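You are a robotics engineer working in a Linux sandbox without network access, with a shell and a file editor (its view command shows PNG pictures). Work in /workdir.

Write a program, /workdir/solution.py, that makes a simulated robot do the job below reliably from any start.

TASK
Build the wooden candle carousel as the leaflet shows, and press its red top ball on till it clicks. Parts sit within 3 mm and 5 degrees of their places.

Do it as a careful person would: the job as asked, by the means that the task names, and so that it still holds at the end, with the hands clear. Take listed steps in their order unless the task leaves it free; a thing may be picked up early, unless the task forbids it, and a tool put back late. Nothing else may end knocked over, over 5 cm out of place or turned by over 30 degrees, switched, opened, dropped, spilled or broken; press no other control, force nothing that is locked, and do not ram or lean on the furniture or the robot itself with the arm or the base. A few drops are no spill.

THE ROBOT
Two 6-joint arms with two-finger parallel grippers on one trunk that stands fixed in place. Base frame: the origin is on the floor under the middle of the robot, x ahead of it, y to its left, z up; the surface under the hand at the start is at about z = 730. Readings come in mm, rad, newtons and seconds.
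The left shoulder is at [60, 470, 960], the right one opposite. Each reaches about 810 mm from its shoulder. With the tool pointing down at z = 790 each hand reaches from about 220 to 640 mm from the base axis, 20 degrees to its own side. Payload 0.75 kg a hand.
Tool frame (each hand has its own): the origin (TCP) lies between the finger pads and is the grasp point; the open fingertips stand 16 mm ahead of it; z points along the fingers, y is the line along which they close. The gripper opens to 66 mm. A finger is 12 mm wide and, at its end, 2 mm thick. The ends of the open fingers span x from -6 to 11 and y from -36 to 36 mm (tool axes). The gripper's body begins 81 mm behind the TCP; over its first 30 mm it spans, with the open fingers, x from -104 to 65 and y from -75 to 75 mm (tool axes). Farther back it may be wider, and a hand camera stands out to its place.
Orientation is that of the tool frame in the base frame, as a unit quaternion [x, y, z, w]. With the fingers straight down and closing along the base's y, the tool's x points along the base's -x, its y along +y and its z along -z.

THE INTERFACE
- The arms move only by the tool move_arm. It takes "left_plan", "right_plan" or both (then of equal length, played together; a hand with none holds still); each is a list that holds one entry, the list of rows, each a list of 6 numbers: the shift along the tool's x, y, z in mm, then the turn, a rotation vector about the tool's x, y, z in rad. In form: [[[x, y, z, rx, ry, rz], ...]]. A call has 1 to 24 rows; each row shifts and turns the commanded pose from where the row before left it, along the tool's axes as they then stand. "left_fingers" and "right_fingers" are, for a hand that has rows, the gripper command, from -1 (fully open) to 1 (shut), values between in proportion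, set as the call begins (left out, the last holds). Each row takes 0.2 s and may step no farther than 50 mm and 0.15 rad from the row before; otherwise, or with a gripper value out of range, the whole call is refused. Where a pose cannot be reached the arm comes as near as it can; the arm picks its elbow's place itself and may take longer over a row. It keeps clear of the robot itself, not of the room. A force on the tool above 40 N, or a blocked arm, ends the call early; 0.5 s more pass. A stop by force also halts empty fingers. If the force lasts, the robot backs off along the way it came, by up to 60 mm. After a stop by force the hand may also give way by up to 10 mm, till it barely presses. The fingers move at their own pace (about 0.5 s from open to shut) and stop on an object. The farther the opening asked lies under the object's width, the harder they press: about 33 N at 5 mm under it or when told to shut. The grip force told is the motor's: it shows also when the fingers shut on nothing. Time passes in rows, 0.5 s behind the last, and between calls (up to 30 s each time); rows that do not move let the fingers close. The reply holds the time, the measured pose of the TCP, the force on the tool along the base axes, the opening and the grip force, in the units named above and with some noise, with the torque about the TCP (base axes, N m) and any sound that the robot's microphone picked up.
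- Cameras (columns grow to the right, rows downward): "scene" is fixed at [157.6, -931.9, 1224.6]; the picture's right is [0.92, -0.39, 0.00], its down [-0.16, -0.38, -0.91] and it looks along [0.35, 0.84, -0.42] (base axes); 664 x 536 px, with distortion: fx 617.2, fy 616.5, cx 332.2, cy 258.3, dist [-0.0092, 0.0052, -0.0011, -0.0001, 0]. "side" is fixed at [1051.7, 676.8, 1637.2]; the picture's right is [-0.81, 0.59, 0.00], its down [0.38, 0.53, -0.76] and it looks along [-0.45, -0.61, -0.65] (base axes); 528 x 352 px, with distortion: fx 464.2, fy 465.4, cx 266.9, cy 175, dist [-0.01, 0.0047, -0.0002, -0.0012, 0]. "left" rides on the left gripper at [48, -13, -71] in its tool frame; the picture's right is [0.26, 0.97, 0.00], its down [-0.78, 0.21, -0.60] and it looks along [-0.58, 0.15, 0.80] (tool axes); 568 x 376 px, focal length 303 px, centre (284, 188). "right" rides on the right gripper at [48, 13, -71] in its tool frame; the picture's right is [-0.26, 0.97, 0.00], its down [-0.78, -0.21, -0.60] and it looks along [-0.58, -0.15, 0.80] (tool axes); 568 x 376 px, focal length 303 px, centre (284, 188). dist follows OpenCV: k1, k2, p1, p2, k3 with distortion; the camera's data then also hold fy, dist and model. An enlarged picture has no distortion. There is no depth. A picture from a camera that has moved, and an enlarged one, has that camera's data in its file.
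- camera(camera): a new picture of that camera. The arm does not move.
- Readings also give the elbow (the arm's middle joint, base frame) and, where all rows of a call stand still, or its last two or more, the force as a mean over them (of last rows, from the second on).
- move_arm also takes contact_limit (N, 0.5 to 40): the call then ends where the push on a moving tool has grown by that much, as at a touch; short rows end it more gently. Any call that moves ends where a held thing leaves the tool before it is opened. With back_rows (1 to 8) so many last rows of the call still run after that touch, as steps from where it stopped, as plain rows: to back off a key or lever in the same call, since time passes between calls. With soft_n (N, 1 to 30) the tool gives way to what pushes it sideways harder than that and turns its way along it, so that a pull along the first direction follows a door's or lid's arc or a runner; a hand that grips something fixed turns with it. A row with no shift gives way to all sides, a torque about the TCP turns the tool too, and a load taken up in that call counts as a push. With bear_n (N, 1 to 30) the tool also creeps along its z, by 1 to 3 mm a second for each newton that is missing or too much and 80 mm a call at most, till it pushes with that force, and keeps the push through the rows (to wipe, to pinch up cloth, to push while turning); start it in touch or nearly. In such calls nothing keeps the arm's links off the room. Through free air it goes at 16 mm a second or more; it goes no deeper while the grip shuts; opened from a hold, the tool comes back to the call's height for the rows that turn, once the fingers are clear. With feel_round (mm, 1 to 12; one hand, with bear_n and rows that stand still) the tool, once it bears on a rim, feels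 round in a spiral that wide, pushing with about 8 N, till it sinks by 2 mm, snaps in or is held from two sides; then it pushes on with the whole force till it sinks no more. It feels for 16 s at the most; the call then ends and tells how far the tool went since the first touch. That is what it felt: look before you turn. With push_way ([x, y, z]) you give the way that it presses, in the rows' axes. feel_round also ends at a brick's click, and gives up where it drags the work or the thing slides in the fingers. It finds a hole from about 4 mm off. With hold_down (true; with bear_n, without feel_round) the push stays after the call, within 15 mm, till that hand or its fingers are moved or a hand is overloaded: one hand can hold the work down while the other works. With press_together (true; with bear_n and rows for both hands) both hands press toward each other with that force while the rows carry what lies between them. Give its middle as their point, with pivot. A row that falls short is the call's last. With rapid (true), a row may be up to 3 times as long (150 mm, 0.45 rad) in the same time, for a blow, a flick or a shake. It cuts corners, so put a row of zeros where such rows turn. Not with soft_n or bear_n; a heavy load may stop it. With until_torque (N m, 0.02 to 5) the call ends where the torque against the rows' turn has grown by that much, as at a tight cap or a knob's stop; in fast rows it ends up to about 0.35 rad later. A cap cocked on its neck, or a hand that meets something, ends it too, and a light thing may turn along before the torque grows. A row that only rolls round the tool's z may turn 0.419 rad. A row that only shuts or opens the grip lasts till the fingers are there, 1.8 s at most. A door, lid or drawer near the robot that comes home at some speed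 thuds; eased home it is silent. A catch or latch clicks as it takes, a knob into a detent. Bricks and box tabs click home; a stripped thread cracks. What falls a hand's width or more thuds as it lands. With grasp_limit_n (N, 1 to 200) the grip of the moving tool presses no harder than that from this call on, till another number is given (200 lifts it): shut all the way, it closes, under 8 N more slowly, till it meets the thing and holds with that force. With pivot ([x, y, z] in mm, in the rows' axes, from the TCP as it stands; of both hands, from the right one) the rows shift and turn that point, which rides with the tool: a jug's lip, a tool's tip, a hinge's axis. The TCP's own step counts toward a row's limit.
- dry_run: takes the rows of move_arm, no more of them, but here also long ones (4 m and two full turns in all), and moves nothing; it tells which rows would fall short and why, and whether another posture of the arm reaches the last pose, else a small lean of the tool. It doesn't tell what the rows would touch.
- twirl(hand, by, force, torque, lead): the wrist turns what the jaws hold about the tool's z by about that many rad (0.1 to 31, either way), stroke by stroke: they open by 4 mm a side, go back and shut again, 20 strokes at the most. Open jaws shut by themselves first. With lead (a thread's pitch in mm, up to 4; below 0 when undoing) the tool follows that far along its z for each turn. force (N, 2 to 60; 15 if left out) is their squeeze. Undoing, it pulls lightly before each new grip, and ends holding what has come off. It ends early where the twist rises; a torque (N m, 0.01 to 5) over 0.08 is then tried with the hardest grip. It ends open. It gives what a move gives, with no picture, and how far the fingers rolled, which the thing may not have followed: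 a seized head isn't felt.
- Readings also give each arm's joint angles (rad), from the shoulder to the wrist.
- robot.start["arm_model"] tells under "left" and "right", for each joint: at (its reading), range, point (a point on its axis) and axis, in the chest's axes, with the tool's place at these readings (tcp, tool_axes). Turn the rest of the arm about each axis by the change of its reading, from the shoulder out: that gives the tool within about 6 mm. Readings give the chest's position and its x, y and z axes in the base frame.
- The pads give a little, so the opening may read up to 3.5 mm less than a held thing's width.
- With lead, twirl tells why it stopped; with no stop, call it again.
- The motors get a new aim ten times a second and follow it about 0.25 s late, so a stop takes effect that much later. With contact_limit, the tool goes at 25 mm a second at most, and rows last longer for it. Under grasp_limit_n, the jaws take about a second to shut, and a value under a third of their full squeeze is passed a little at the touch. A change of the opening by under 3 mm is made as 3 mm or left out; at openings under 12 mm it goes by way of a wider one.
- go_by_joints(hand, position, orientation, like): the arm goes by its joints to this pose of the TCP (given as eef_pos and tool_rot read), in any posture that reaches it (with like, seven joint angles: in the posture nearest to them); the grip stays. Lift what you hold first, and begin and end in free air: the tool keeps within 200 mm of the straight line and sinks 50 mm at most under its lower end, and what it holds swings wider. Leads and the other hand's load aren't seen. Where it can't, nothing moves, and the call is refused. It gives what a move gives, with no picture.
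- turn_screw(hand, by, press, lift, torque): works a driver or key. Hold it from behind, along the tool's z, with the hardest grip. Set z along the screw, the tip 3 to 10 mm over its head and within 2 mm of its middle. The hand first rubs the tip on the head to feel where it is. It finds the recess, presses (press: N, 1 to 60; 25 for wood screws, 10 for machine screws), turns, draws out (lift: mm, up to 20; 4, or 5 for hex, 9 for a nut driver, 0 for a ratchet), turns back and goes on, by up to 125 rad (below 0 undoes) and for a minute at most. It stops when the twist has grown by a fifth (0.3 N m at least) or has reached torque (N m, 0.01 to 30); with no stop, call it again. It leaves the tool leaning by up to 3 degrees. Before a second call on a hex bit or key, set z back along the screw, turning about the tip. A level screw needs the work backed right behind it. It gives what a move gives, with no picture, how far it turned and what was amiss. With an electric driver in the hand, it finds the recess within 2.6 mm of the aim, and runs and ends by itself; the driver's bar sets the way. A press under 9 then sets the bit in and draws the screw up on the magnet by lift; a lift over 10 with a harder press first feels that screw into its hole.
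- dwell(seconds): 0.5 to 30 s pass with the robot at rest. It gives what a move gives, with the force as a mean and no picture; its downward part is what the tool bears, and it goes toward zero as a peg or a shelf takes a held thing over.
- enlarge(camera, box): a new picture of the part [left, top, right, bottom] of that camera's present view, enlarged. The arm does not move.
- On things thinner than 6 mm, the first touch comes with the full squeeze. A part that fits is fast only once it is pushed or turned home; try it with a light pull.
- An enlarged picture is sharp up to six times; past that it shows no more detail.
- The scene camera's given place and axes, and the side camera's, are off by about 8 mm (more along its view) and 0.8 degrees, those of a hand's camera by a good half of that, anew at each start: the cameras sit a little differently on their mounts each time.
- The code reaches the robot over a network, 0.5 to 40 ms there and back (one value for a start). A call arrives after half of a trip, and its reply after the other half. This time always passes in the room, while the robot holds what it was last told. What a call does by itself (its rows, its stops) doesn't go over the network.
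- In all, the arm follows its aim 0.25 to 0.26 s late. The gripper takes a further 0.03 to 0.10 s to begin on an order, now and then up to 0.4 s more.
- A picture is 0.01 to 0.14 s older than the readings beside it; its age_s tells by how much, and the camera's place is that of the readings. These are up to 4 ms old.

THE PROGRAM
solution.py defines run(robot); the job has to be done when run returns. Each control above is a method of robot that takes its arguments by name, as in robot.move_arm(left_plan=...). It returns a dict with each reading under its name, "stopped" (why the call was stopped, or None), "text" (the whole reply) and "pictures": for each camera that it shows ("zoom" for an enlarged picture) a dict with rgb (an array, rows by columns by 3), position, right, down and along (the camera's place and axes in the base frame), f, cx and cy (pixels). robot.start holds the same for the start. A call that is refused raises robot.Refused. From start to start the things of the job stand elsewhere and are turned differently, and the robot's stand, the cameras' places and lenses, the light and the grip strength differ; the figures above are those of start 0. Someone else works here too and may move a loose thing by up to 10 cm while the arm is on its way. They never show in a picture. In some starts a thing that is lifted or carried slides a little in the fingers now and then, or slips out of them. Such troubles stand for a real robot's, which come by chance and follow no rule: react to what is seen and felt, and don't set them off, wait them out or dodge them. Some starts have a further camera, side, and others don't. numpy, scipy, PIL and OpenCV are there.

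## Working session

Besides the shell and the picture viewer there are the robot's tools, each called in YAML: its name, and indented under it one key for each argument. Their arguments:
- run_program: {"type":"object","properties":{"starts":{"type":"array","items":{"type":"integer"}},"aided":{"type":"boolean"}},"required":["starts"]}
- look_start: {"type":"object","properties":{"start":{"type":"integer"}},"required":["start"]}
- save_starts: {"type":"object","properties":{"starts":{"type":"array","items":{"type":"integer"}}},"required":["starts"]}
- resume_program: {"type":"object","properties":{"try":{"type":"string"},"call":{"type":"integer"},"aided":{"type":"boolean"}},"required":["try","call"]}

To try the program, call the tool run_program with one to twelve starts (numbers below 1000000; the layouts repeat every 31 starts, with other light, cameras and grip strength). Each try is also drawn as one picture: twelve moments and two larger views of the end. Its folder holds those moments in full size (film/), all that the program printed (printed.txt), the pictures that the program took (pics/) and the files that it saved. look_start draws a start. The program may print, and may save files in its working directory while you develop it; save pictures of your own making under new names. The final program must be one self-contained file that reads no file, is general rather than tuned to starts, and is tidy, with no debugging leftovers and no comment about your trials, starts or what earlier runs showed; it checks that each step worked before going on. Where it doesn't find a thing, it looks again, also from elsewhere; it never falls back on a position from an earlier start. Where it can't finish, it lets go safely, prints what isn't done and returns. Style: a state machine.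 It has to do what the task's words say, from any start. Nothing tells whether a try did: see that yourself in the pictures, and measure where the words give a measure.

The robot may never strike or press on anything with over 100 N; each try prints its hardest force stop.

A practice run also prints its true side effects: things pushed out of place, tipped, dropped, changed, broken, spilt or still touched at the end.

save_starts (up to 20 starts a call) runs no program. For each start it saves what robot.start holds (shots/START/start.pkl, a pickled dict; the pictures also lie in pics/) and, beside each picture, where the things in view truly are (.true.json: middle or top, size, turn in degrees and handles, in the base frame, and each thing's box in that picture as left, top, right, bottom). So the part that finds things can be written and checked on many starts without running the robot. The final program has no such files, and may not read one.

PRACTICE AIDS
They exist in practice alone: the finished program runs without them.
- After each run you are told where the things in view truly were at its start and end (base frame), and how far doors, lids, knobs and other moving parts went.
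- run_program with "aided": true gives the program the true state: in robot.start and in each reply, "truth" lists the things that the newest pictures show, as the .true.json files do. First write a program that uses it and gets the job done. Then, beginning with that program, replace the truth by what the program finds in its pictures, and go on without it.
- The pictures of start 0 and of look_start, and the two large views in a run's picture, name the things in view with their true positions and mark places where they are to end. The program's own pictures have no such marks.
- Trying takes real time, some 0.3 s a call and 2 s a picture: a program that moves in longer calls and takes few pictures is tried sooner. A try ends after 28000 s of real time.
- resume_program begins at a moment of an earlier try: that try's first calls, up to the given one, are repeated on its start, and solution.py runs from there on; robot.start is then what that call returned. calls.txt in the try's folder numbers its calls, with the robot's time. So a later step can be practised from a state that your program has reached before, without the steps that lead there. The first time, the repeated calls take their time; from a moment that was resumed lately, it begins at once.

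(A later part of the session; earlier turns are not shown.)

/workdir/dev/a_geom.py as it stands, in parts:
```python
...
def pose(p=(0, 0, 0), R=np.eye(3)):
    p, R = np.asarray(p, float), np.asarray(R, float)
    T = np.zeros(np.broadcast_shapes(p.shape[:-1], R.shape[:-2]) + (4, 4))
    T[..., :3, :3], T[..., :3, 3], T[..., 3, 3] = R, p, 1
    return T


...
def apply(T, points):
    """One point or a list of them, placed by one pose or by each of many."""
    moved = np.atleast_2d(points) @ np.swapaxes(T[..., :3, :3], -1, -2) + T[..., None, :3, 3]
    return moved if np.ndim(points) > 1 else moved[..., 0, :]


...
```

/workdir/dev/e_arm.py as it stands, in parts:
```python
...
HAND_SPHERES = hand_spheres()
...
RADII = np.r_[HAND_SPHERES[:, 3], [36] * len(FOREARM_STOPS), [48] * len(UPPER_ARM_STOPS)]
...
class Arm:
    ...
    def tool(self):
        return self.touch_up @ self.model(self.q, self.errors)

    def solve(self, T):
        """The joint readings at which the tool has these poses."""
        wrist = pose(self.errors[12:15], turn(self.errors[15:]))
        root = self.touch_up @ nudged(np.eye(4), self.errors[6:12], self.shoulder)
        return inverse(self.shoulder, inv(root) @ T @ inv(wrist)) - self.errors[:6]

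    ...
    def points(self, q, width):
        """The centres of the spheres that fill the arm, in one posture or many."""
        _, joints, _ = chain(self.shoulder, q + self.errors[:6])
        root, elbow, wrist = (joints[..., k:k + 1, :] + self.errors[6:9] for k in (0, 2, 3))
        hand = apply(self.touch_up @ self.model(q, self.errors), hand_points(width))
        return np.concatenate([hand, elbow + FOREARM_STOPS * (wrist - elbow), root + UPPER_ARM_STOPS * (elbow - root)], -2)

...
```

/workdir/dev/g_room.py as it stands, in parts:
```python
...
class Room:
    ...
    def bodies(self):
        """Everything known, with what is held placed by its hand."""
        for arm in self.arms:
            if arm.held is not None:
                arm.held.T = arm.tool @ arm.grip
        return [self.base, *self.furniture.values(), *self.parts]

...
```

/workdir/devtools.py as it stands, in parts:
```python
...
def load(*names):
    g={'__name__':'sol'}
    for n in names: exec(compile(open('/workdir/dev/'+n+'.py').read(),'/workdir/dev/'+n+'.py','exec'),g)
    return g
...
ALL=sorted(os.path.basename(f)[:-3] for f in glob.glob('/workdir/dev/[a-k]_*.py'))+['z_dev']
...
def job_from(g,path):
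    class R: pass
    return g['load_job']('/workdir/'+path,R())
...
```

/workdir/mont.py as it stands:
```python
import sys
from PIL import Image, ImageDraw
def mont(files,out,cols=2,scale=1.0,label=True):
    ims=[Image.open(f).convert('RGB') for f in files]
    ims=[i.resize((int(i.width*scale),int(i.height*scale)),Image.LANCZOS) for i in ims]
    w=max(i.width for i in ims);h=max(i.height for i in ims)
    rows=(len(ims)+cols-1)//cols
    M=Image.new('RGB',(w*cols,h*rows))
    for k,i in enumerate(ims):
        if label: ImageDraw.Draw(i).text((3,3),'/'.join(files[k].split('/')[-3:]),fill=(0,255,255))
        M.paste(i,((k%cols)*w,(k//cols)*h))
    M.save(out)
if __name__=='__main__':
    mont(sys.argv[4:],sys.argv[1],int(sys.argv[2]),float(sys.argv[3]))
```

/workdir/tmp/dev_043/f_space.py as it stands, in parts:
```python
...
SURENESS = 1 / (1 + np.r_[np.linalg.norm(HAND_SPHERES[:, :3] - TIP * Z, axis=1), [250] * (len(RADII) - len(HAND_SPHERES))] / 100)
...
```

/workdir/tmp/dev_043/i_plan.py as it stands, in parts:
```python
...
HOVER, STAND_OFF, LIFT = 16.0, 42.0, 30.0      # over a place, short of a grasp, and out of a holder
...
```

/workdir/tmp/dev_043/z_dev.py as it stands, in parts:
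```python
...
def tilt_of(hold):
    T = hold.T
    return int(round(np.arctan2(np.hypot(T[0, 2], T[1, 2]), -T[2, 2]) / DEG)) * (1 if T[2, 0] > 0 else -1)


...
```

View /workdir/tmp/m.png

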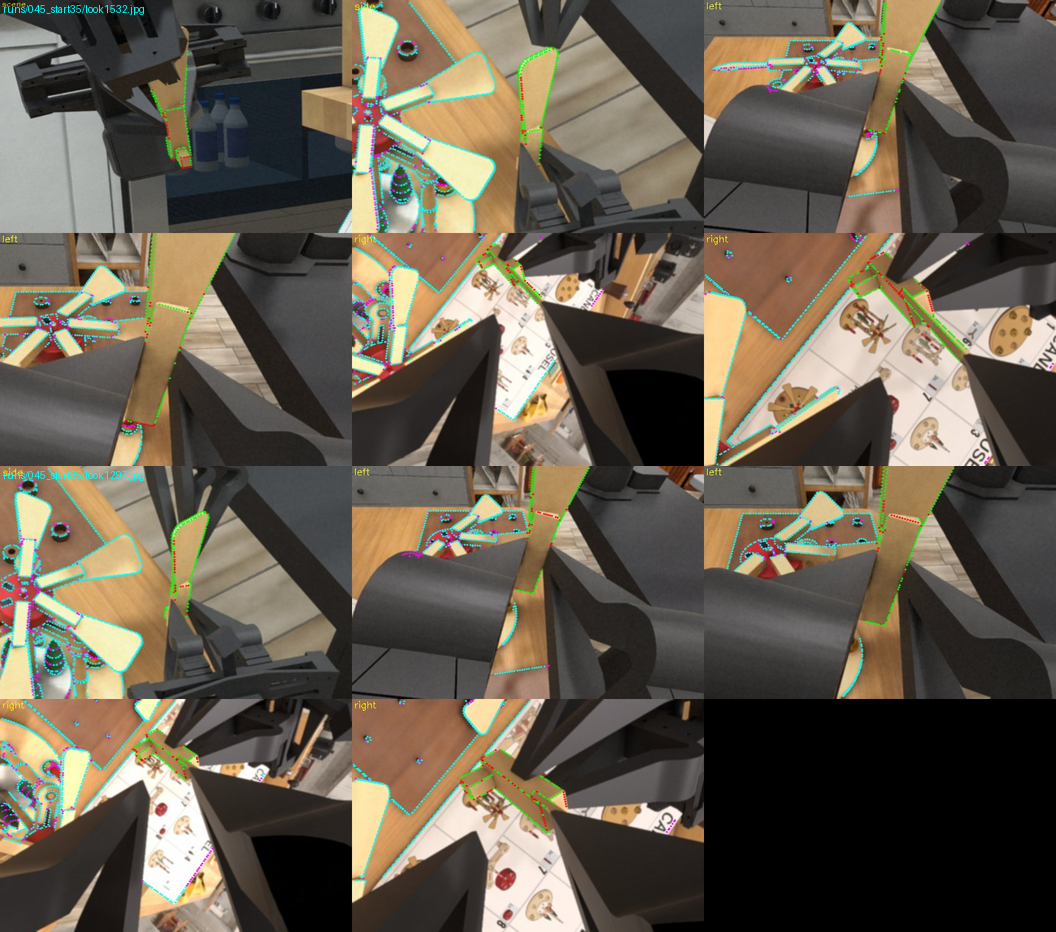

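```bash
cd /workdir && cat > tmp/q9.py <<'EOF'
from devtools import *
g=load(*ALL);globals().update({k:v for k,v in g.items() if k[0]!='_' and k not in('load','sheet','draw')})
def name(i): return 'h%s'%HAND_SPHERES[i,:3].round().astype(int).tolist() if i<len(HAND_SPHERES) else 'limb%d'%(i-len(HAND_SPHERES))
for f in sorted(glob.glob('runs/03[78]*/ck*_hand_over.pkl')+glob.glob('runs/04*/ck*_hand_over.pkl')):
    try: job=job_from(g,f)
    except Exception as e: continue
    room=job.room;hold,q,on=job.plan;G,Tk=hold.arm,on.arm
    G.touch_up=Tk.touch_up=np.eye(4);G.q=q;room.bodies();out=[]
    for back in (0,STAND_OFF):
        qt=Tk.solve(on.tool@pose(-back*Z));A,B=G.points(q,hold.width),Tk.points(qt,on.opened)
        D=cdist(A,B)-RADII[:,None]-RADII;far=(SURENESS<0.62)
        Df=np.where(far[:,None]|far,D,999);i,j=np.unravel_index(Df.argmin(),D.shape)
        load_=apply(hold.part.T,hold.part.shape.skin);L=(cdist(load_,B)-RADII).min()
        out.append('all %.0f far %.0f %s %s part %.0f'%(D.min(),Df.min(),name(i),name(j),L))
    print(f[5:16],f[-18:-14],hold.part.name,G.hand[0],tilt_of(hold),tilt_of(on),'q2 %.2f %.2f'%(q[2],qt[2]),' | '.join(out))
EOF
./py tmp/q9.py
```

```text
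037_start32 1136 vane l 30 -45 q2 1.87 1.90 all 7 far 26 h[52, 16, -86] h[-97, 8, -110] part 6 | all 40 far 55 h[18, -16, -46] h[-3, -4, 6] part 17
037_start32 1209 vane l 30 -45 q2 1.87 1.90 all 8 far 26 h[52, 16, -86] h[-97, 8, -110] part 6 | all 41 far 56 h[18, 16, -46] h[-5, 5, 2] part 17
037_start40 0657 candle r -30 45 q2 1.41 1.36 all 6 far 10 h[-10, -11, -20] h[18, -16, -46] part 6 | all 11 far 26 h[-97, -8, -110] h[52, 16, -86] part 18
037_start40 1165 vane l 30 -45 q2 1.94 1.52 all 7 far 27 h[52, 16, -86] h[-97, 8, -110] part 6 | all 41 far 55 h[18, -16, -46] h[-3, -4, 6] part 17
037_start40 1237 vane l 30 -45 q2 1.57 1.26 all 8 far 25 h[52, 16, -86] h[-97, 8, -110] part 6 | all 41 far 56 h[18, -16, -46] h[-5, -5, 2] part 17
044_start1/ 1135 vane l 31 -45 q2 1.87 1.89 all 7 far 30 h[52, -16, -86] h[-97, -8, -110] part 6 | all 42 far 55 h[18, -16, -46] h[-3, -4, 6] part 19
044_start1/ 1220 vane l 30 -45 q2 1.87 1.89 all 7 far 26 h[52, 16, -86] h[-97, 8, -110] part 6 | all 40 far 54 h[18, -16, -46] h[-3, -4, 6] part 17
044_start35 0614 candle r 30 -68 q2 1.64 1.32 all 7 far 32 h[9, 7, -4] h[-19, 16, -46] part 7 | all 23 far 64 h[18, -16, -46] h[-5, -5, 2] part 26
044_start69 0655 candle r 30 -68 q2 1.64 1.33 all 8 far 33 h[9, -7, -4] h[-19, -16, -46] part 7 | all 23 far 64 h[18, -16, -46] h[-5, -5, 2] part 26
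044_start69 1382 vane l 27 -45 q2 1.55 1.13 all 7 far 25 h[52, 16, -86] h[-97, 8, -110] part 6 | all 41 far 53 h[18, -16, -46] h[-3, -4, 6] part 19
044_start69 1450 ball l 103 15 q2 1.79 1.39 all 9 far 33 h[18, -16, -46] h[-6, 7, -4] part 7 | all 45 far 56 h[18, -16, -46] h[-1, 1, 15] part 30
045_start35 1288 vane l 30 90 q2 1.50 1.50 all 1 far 43 h[18, 16, -46] h[9, 5, 2] part 6 | all 35 far 66 h[18, 16, -46] h[8, 1, 15] part 4
045_start35 1410 vane l -179 -30 q2 1.99 1.45 all 8 far 39 h[8, -1, 15] h[18, 16, -46] part 6 | all 29 far 79 h[8, -1, 15] h[18, 16, -46] part 26
045_start35 1520 vane l 29 90 q2 1.50 1.48 all 1 far 42 h[18, 16, -46] h[9, 5, 2] part 6 | all 35 far 64 h[18, 16, -46] h[8, 1, 15] part 4
```

```bash
cd /workdir && cat > tmp/q10.py <<'EOF'
from devtools import *
g=load(*ALL);globals().update({k:v for k,v in g.items() if k[0]!='_' and k not in('load','sheet','draw')})
for f in ('ck1520_carry','ck1543_recover','ck1559_put_aside','ck1325_put_aside'):
    job=job_from(g,f'runs/045_start35/{f}.pkl');room=job.room;arm=room.arms[0];hold=arm.hold
    print(f,'tool in part',hold.T[:3,3].round(1),'y',hold.T[:3,1].round(2),'z',hold.T[:3,2].round(2),'pad',apply(hold.T,hold.pad).round(1),arm.width,arm.q.round(2))
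EOF
./py tmp/q10.py; ./py mont.py tmp/m.png 1 0.6 runs/045_start35/look1559.jpg runs/045_start35/look1325.jpg
```

```text
ck1520_carry tool in part [10.2 -0.  16.5] y [ 0.01 -1.    0.  ] z [ 0.49  0.   -0.87] pad [20.5 -0.   5.2] 10.9 [-0.27  0.92  1.07 -0.47  1.14 -1.56]
ck1543_recover tool in part [17.1 -0.2 17.4] y [ 0.   -1.   -0.02] z [ 0.13  0.02 -0.99] pad [22.5  0.1  3. ] 11.1 [-0.52  0.5   1.5  -1.38  1.21 -1.01]
ck1559_put_aside tool in part [34.1  0.8 16.9] y [ 0.06 -1.    0.01] z [-0.9  -0.06 -0.43] pad [22.1 -0.   7.3] 11.5 [-0.55  0.45  1.45 -1.37  1.23 -1.11]
ck1325_put_aside tool in part [25.6  0.4 17.2] y [ 0.02 -1.    0.  ] z [-0.54 -0.01 -0.84] pad [20.4  0.3  2.7] 11.1 [-0.57  0.46  1.45 -1.32  1.23 -1.13]
```

View /workdir/tmp/m.png

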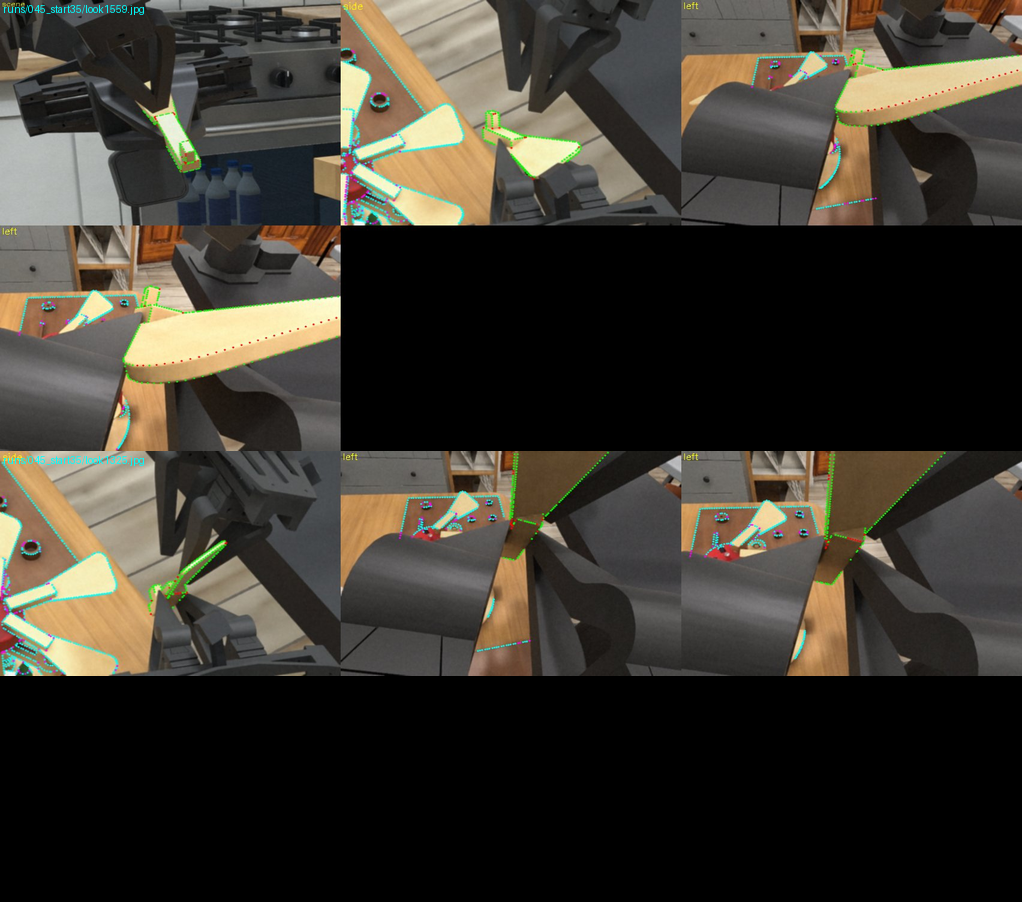

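```bash
cd /workdir; wc -l dev/*.py; cat dev/i_plan.py
```

```text
   168 dev/a_geom.py
   155 dev/b_shape.py
   124 dev/c_parts.py
   315 dev/d_vision.py
   317 dev/e_arm.py
    74 dev/f_space.py
   309 dev/g_room.py
   197 dev/h_search.py
   306 dev/i_plan.py
   382 dev/j_skill.py
   209 dev/k_job.py
    52 dev/shapes_param.py
    16 dev/t1.py
    10 dev/t2.py
    32 dev/t3.py
    16 dev/t4.py
    14 dev/t5.py
    17 dev/t6.py
    38 dev/t7.py
    39 dev/t8.py
    26 dev/t9.py
    51 dev/xexp_lib.py
   168 dev/z_dev.py
  3035 total


# ---------------------------------------------------------------- what goes where, and how it is held

class Place:
    """Where a part belongs: its pose on the thing that bears it, and the heights over it at which it threads in."""

    def __init__(self, kind, host, T, *gates):
        self.kind, self.host, self.T, self.gates, self.depth = kind, host, T, gates, gates[0]


PLACES = ([Place("turntable", "base", stood(0, 0, 17.8, 60 * DEG), 10.2)]
          + [Place("tree", "turntable", pose(polar(PEG_RING, a, 17.8)), 7.2) for a in THIRDS]
          + [Place("post", "base", pose(polar(SOCKET_RING, a, 18.45)), 9.6) for a in THIRDS]
          + [Place("frame", "base", stood(0, 0, 152.9), 45.4, 18.7, 9.6)]
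          + [Place("candle", "base", pose(polar(CUP_RING, a + np.pi, 16.25)), 12.75) for a in THIRDS]
          + [Place("hub", "turntable", stood(0, 0, 153.8, -30 * DEG), 26.7)]
          + [Place("vane", "hub", spin(a) @ stood(SLOT_RING, 0, 18), 11.4) for a in SIXTHS]
          + [Place("ball", "hub", stood(0, 0, 19.4), 7.3)])
HOVER, STAND_OFF, LIFT = 16.0, 42.0, 30.0      # over a place, short of a grasp, and out of a holder
PLAY = 12.0                                    # how much wider than a part the fingers open
HANDOVER_COST, TURNING_COST, DETOUR_COST = 5.0, 2.0, 25.0
# Ways to take a part, each with its cost, the fingers' play, and the degrees by which they lean to one side.
MAKESHIFTS = [(0, PLAY, 0), (1.5, 7, 0)] + [(cost, play, side * lean) for side in (-1, 1)
                                            for cost, play, lean in [(2, PLAY, 1.3), (2, 11, 14), (3.5, 8, 20), (5, 9, 27)]]
ORIENTATIONS = Rotation.random(500, random_state=0).as_matrix()


class Grasps:
    """The ways to hold a kind of part: poses of the tool in its frame, apart from the turns that repeat its shape."""

    def __init__(self, kind, spots, tilts, reaches, sides=24, slant=0):
        """Each spot is (x, z, roll about x, width, cost); the tips go past it by one of the reaches.

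        A round part is tried from so many sides. Fingers that tilt less than the slant hold it less well."""
        shape, repeats = SHAPES[kind], LOOKS[kind][2] or sides
        self.turns = spin(np.arange(repeats) * 2 * np.pi / repeats)
        round_spot = spots[0][0] == 0
        k, tilt, reach, offset, flip = grid(range(len(spots)), np.multiply(tilts, DEG), reaches,
                                            np.arange(0, 360 / repeats, 15 if round_spot else 360) * DEG, [0] if round_spot else [0, np.pi])
        x, z, roll, self.width, cost = np.array(spots, float)[k].T
        self.pad = np.column_stack([PAD_X + 0 * x, 0 * x, TIP - reach])
        aim = axis_turn(0, roll * DEG) @ axis_turn(1, np.pi + tilt)
        self.T = spin(offset) @ pose(np.c_[x, 0 * x, z], aim) @ spin(flip) @ pose(-self.pad)
        self.cost = cost + 0.25 * tilt ** 2 + 0.2 * (max(reaches) - reach) + 1.5 * (abs(tilt) < slant * DEG)
        skin = cKDTree(shape.skin)
        for i, T in enumerate(self.T):
            for back, extra in ((0, 3), (10, PLAY), (20, PLAY), (35, PLAY)):
                points = apply(T, hand_points(self.width[i] + extra) - back * Z)
                if (skin.query(points)[0] - HAND_SPHERES[:, 3]).min() < 0.3:
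                    self.cost[i] = np.inf
            local = apply(inv(T), shape.skin)          # what stands out beside the gripped faces must not come between the fingers
            wider = local[abs(local[:, 1]) > self.width[i] / 2 + 0.35]
            if (cdist(wider, hand_points(self.width[i])) - HAND_SPHERES[:, 3]).min(initial=np.inf) < 1.2:
                self.cost[i] = np.inf
        keep = np.isfinite(self.cost)
        self.T, self.width, self.pad, self.cost = self.T[keep], self.width[keep], self.pad[keep], self.cost[keep]


TILTS, ALL_ROUND = np.arange(-105, 106, 15), np.arange(-180, 180, 15)
GRASPS = {
    "turntable": Grasps("turntable", [(0, 135, 0, 10, 0), (0, 90, 0, 10, 0.2)], TILTS, [8]),
    "tree": Grasps("tree", [(0, 23.5, 0, 20.2, 0), (0, 34.5, 0, 18, 1.0)], TILTS, [6]),
    "post": Grasps("post", [(0, 126, 0, 14.1, 0), (0, 72, 0, 14.3, 0.3)], TILTS, [8, 4]),
    "frame": Grasps("frame", [(27, 5, 0, 15.8, 0), (37, 5, 0, 15.8, 0.4)], ALL_ROUND, [5, 1.5]),
    "candle": Grasps("candle", [(0, 50, 0, 13.9, 0), (0, 57, 0, 13.9, 0.2), (0, 32, 0, 13.9, 0.5)], np.arange(-90, 91, 7.5), [8, 4], 72),
    "hub": Grasps("hub", [(0, 10, 0, 54, 0)], ALL_ROUND, [6, 3], slant=25),
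    "vane": Grasps("vane", [(25, 4.7, 0, 12.2, 0), (20, 4.7, 0, 12.2, 0), (14, 4.7, 0, 12.2, 0), (5, 4.7, 0, 12.2, 0.7),
                            (3, 6.2, 0, 12.2, 4), (20, 4.7, 90, 9.4, 4)], np.r_[ALL_ROUND, 37.5, -37.5], [4.7, 1]),
    "ball": Grasps("ball", [(0, 21.4, 0, 21.8, 0), (0, 6, 0, 14.1, 2)], np.arange(-135, 136, 15), [6, 3]),
}


def crowding(gap):
    """The cost of working with so little room (mm)."""
    with np.errstate(divide="ignore"):
        return np.where(gap > 1.2, 4 / gap + 14 / gap ** 2, np.inf)


def work_cost(space, tools, widths, rise, play=PLAY):
    """The cost of working at each pose of the tool, from which it also backs off and rises."""
    arm, shape = space.arm, tools.shape[:-2]
    tools, widths = tools.reshape(-1, 4, 4), np.broadcast_to(widths, shape).ravel()
    ways = [tools @ pose(-back * Z) for back in (0, 15, STAND_OFF)] + [shifted(tools, share * rise * Z) for share in (0.4, 1)]
    q = arm.solve(np.array(ways))
    cost = arm.strain(q).max(0)
    cost[~(abs(q - q[0]).max((0, 2)) < 0.8)] = np.inf
    gap = np.full(len(cost), np.inf)
    for width in np.unique(widths):
        for postures, slack in zip(q, (0, 0.5, 3, 0, 1)):
            some = np.isfinite(cost) & (widths == width) & (gap > 1.2)
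            if some.any():
                gap[some] = np.minimum(gap[some], space.clearance(postures[some], min(width + play, OPEN)) - slack)
    return (cost + crowding(gap)).reshape(shape)


def hemmed_in(space, tools):
    """Whether a hand that has backed off from each of these poses can get away neither upward nor backward."""
    off = tools @ pose(-STAND_OFF * Z)
    q = space.arm.solve(np.array([[shifted(off, far * Z), off @ pose(-far * Z)] for far in (35, 70)]))
    return space.clearance(np.nan_to_num(q), 30).min(0).max(0) < 10


def best_stroke(room, rotor, angle):
    """How to turn a rotor by as much of an angle as one stroke can: the angle, and the hold on it or on what it bears."""
    handles = room.built("vane") or [rotor] if rotor.name == "hub" else room.built("ball") * room.clicked + [rotor]
    shares = np.linspace(0, 1, int(abs(angle) / (22 * DEG)) + 2)[1:]
    best = (np.inf, 0, None)
    for arm in room.arms:
        fixed = Space(room, arm, [rotor, *room.riders(rotor)], False)
        for part in handles:
            grasps = GRASPS[part.name]
            tools = part.T @ grasps.turns @ grasps.T[:, None]
            costs = work_cost(Space(room, arm, [part], False), tools, grasps.width[:, None], 0) + grasps.cost[:, None]
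            i, k = np.unravel_index(np.argsort(costs, None)[:min(150, np.isfinite(costs).sum())], costs.shape)
            cost, before = costs[i, k], arm.solve(tools[i, k])
            for share in shares if len(i) else ():
                turned = nudged(tools[i, k], np.r_[0, 0, 0, angle * share * Z], rotor.p)
                q = arm.solve(turned)
                cost = np.where(abs(q - before).max(1) < 0.9, np.maximum(cost, work_cost(fixed, turned, grasps.width[i], 0)), np.inf)
                before, n = q, np.argmin(cost)
                best = min(best, (cost[n] + 8 * (1 - share), angle * share, Hold(arm, part, i[n], k[n])), key=first)
    return best[1:]


PARTED, SADDLE = 7.0, np.array([-16.6, 0, 4.7])     # fingers so far apart ride on a ball whose middle lies there


def best_press(room, ball):
    """The hand, and its pose, in which the lower edges of the parted fingers ride on the ball."""
    tilt, azimuth = grid(np.array([62, 68, 74]) * DEG, np.arange(36) * 10 * DEG)
    middle, best = apply(ball.T, 21.4 * Z), (np.inf, None, None)
    tools = pose(middle, axis_turn(2, azimuth) @ axis_turn(1, np.pi + tilt)) @ pose(-SADDLE)
    for arm in room.arms:
        costs = work_cost(Space(room, arm, [ball], False), tools, PARTED, 25, 0) + 3 * abs(tilt - 68 * DEG)
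        for k in np.flatnonzero(np.isfinite(costs)):
            q = arm.solve(tools[k])
            lean = arm.lean(q, -31 * Z, middle)
            best = min(best, (costs[k] + arm.strain(q + lean) + 15 * np.linalg.norm(lean), arm, tools[k]), key=first)
    note("press plan", best[0])  #dev
    if best[1] is None:
        raise Setback("no way to press the ball")
    return best[1:]


def best_lay(room, hold):
    """The pose of the tool at which a held part is best let go, just over a free spot well within a tray."""
    part, turns, space = hold.part, GRASPS[hold.part.name].turns, Space(room, hold.arm, mind_other_arm=False)
    inside = np.column_stack(grid(np.arange(-110, 111, 20), np.arange(-90, 91, 20), [0]))
    spots = np.vstack([apply(room.furniture[tray].T, inside) for tray in TRAYS])
    poses = np.vstack([shifted(way, fall * Z) for spot in spots for way in lying(room, part.name, spot) for fall in (1.5, 5)])
    poses = np.random.default_rng(0).permutation(poses)[:min(6000, 100000 // len(turns))]
    points = apply(poses, part.shape.skin[::6])
    gap = np.minimum(space.cloud.query(points, distance_upper_bound=40)[0].min(1), 40)
    heights = points[..., 2] - TABLE - TRAY_TOP
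    overhang = (room.floor(points.reshape(-1, 3), -15) != TABLE + TRAY_TOP).reshape(heights.shape).mean(1)
    awkward = 30 / gap + 2 * (1 - poses[:, 2, 2]) + heights.mean(1) / 12 + heights.min(1) / 8 + 8 * overhang
    awkward += np.linalg.norm(points.mean(1) - room.base.p, axis=1) / 300
    free = gap > 5
    tools, awkward = (poses[free, None] @ turns @ hold.T).reshape(-1, 4, 4), np.repeat(awkward[free], len(turns))
    guess = hold.arm.strain(hold.arm.solve(tools)) + awkward
    order = np.argsort(guess)[:np.isfinite(guess).sum()]
    for k in range(0, len(order), 2000):
        some = order[k:k + 2000]
        cost = work_cost(space, tools[some], hold.width, LIFT) + awkward[some]
        if np.isfinite(cost).any():
            return tools[some[np.argmin(cost)]]
    raise Setback(f"no room to lay the {part.name} down")


class Hold:
    """One hand's grasp on a part."""

    def __init__(self, arm, part, i, k, skew=np.eye(4), play=PLAY):
        grasps = GRASPS[part.name]
        self.arm, self.part, self.index = arm, part, i
        self.T, self.width, self.pad = skew @ grasps.turns[k] @ grasps.T[i], grasps.width[i], grasps.pad[i]
        self.opened = min(self.width + play, OPEN)

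    @property
    def tool(self):
        return self.part.T @ self.T


class Planner:
    """Chooses hands, grasps and places for one kind of part, as the room stands."""

    def __init__(self, room, kind, may_turn=False):
        self.room, self.kind, self.grasps = room, kind, GRASPS[kind]
        self.places = [place for place in room.open_places() if place.kind == kind]
        self.spaces = {arm: Space(room, arm, [a.held for a in room.arms], False) for arm in room.arms}
        self.offers = {}
        host, angles = room.built(self.places[0].host)[0], np.zeros(1)
        if may_turn and kind in ("tree", "vane"):
            angles = np.arange(-180, 180, ROTORS[host.name] / DEG / 2).round() * DEG
        costs = {arm: [] for arm in room.arms}
        for angle in angles:
            room.spin(host, angle)
            extra = angle and TURNING_COST * (0.7 + abs(angle) / 3 + abs(wrap(angle / ROTORS[host.name], 1)))
            for arm in room.arms:
                costs[arm].append(self.seat_costs(arm, self.grasps.T, self.grasps.width).min(2) + extra)
            room.spin(host, -angle)
        which = list(range(len(self.places)))
        if host is room.base:                          # the hardest place goes first, while its neighbours are still out of the way
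            which = [np.argmax(np.min(list(costs.values()), (0, 1, 2)))]
        self.places, costs = [self.places[k] for k in which], {arm: np.array(costs[arm])[..., which].min(2) for arm in room.arms}
        # For each hand and grasp: the cost of building the part in, and the rotor's turn that this needs.
        self.final = {arm: np.min(costs[arm], 0) + self.grasps.cost for arm in room.arms}
        self.angle = {arm: np.take(angles, np.argmin(costs[arm], 0)) for arm in room.arms}

    def seat_costs(self, arm, grasps, widths):
        """For each grasp, place and turn, the cost of building the part in."""
        seats = np.array([self.room.seat(place) for place in self.places])
        space = Space(self.room, arm, [a.held for a in self.room.arms], False)
        tools = seats[:, None] @ self.grasps.turns @ grasps[:, None, None]
        return work_cost(space, tools, widths[:, None, None], self.places[0].depth + HOVER)

    def best_seat(self, arm):
        """For the part in this hand: the cost, the place, and the part's turn in it."""
        costs = self.seat_costs(arm, inv(arm.grip)[None], np.array([arm.hold.width]))[0]
        j, k = np.unravel_index(np.argmin(costs), costs.shape)
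        return costs[j, k], self.places[j], self.grasps.turns[k]

    def picks(self, arm, part, spurned):
        """For each grasp, the cost of taking a part by it, and the hold. Where room is short, the fingers
        open less, and come at a vane from one side as far as its rack allows."""
        grasps, space, best = self.grasps, Space(self.room, arm, [part], False), {}
        most = 2 if self.room.racked(part) else 30 * (self.kind == "vane")
        for extra, play, lean in sorted(MAKESHIFTS):
            if abs(lean) > most or sum(cost < 3 + extra for cost, _ in best.values()) >= 12:
                continue
            skew = nudged(np.eye(4), np.r_[0, 0, 0, lean * DEG * X], 4.7 * Z)
            tools = part.T @ skew @ grasps.turns @ grasps.T[:, None]
            costs = extra + work_cost(Space(self.room, arm, [], False) if lean else space, tools, grasps.width[:, None], LIFT, play)
            for tool in spurned:
                costs += 3 * (abs(tools - tool) * [1, 1, 1, 0.04] < 0.3).all((-1, -2))
            some = np.flatnonzero(np.isfinite(costs).any(1))
            turns = costs[some].argmin(1)
            for i, k, cost in zip(some, turns, costs[some, turns] + 4 * hemmed_in(space, tools[some, turns])):
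                if cost < best.get(i, (np.inf,))[0]:
                    best[i] = cost, Hold(arm, part, i, k, skew, play)
        return best.values()

    def best_pick(self, parts, spurned=()):
        """The cheapest way to get one of the parts to a place: its cost, the first hold, and the rotor's turn."""
        best, starts, detour = (np.inf, None, 0), {}, DETOUR_COST + np.min(list(self.final.values()))
        for part in parts:
            for arm in self.room.arms:
                for cost, hold in self.picks(arm, part, spurned):
                    i = hold.index
                    best = min(best, (cost + self.final[arm][i], hold, self.angle[arm][i]), (cost + detour, hold, 0), key=first)
                    starts[arm, i] = min(starts.get((arm, i), (np.inf,)), (cost + self.grasps.cost[i], hold), key=first)
        cost, hold, _, onward = self.best_handover(starts.values(), best[0])
        return best if hold is None else (cost, hold, self.angle[onward.arm][onward.index])

    def best_handover(self, starts, limit):
        """The cheapest way under a limit from one of the holds, each with its cost, by way of the other hand.

        Returns the cost, the first hold, the posture in which it offers the part, and the second hold."""
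        best, tries = (limit, None, None, None), 0
        pairs = [(cost + HANDOVER_COST + final, hold, j) for cost, hold in starts
                 for j, final in enumerate(self.final[self.room.other(hold.arm)]) if final < np.inf]
        for cost, hold, j in sorted(pairs, key=first):
            if cost + 2.5 > best[0] or tries > (10 if best[1] else 80):
                break
            poses = inv(hold.T) @ self.grasps.turns @ self.grasps.T[j]
            gaps = self.hand_gaps(hold.width + 6, poses, min(self.grasps.width[j] + PLAY, OPEN))
            ks = [k for k in np.argsort(-gaps)[:8] if gaps[k] > 1.2]
            if ks and cost + 1 + crowding(gaps.max()) < best[0]:
                tries += 1
                extra, q, n = self.meeting(hold, poses[ks], crowding(gaps[ks]))
                best = min(best, (cost + extra, hold, q, Hold(self.room.other(hold.arm), hold.part, j, ks[n])), key=first)
        return best

    @staticmethod
    def hand_gaps(width, poses, other_width):
        """The least gap between a hand and another at each pose in its frame, also as either one backs off."""
        gaps, own = np.full(len(poses), np.inf), hand_points(width)
        for own_back, back in ((0, 0), (0, 15), (0, STAND_OFF), (15, 0), (STAND_OFF, 0)):
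            for k in np.flatnonzero(gaps > 1.2):
                apart = cdist(apply(poses[k], hand_points(other_width) - back * Z), own - own_back * Z)
                gaps[k] = min(gaps[k], (apart - HAND_SPHERES[:, 3] - HAND_SPHERES[:, 3:4]).min() - (own_back + back) / 12)
        return gaps

    def meeting(self, hold, takes, extra):
        """The cost of the best posture in which to offer a part, that posture, and which of the taker's poses suits it."""
        giver, taker = hold.arm, self.room.other(hold.arm)
        if giver not in self.offers:
            spots = self.room.base.p + np.column_stack(grid([-140, -70], [-130, 0, 130], [110, 180, 290]))
            offers = (pose(spots[:, None], ORIENTATIONS) @ pose(-TIP * Z)).reshape(-1, 4, 4)
            cost = work_cost(self.spaces[giver], offers, 20, 0) + (offers[:, 2, 3] - TABLE) / 250
            self.offers[giver] = offers[cost < 3.5], cost[cost < 3.5]
        offers, cost = self.offers[giver]
        tools = offers[:, None] @ takes
        cost = cost[:, None] + extra
        guess = cost + taker.strain(taker.solve(tools))
        m, n = np.unravel_index(np.argsort(guess, None)[:min(80, np.isfinite(guess).sum())], guess.shape)
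        if not len(m):
            return np.inf, None, 0
        q, limbs = giver.solve(offers[m]), slice(len(HAND_SPHERES) - 14, None)
        apart = np.linalg.norm(giver.points(q, 30)[:, limbs, None] - taker.points(taker.solve(tools[m, n]), 30)[:, None, limbs], axis=-1)
        gap = np.minimum((apart - RADII[limbs, None] - RADII[limbs]).min((1, 2)),
                         self.spaces[giver].clearance(q, 30, apply(inv(hold.T), hold.part.shape.skin[::6])))
        total = cost[m, n] + work_cost(self.spaces[taker], tools[m, n], 20, 0) + crowding((gap - 8) / 2)
        k = np.argmin(total)
        return total[k], q[k], n[k]
```

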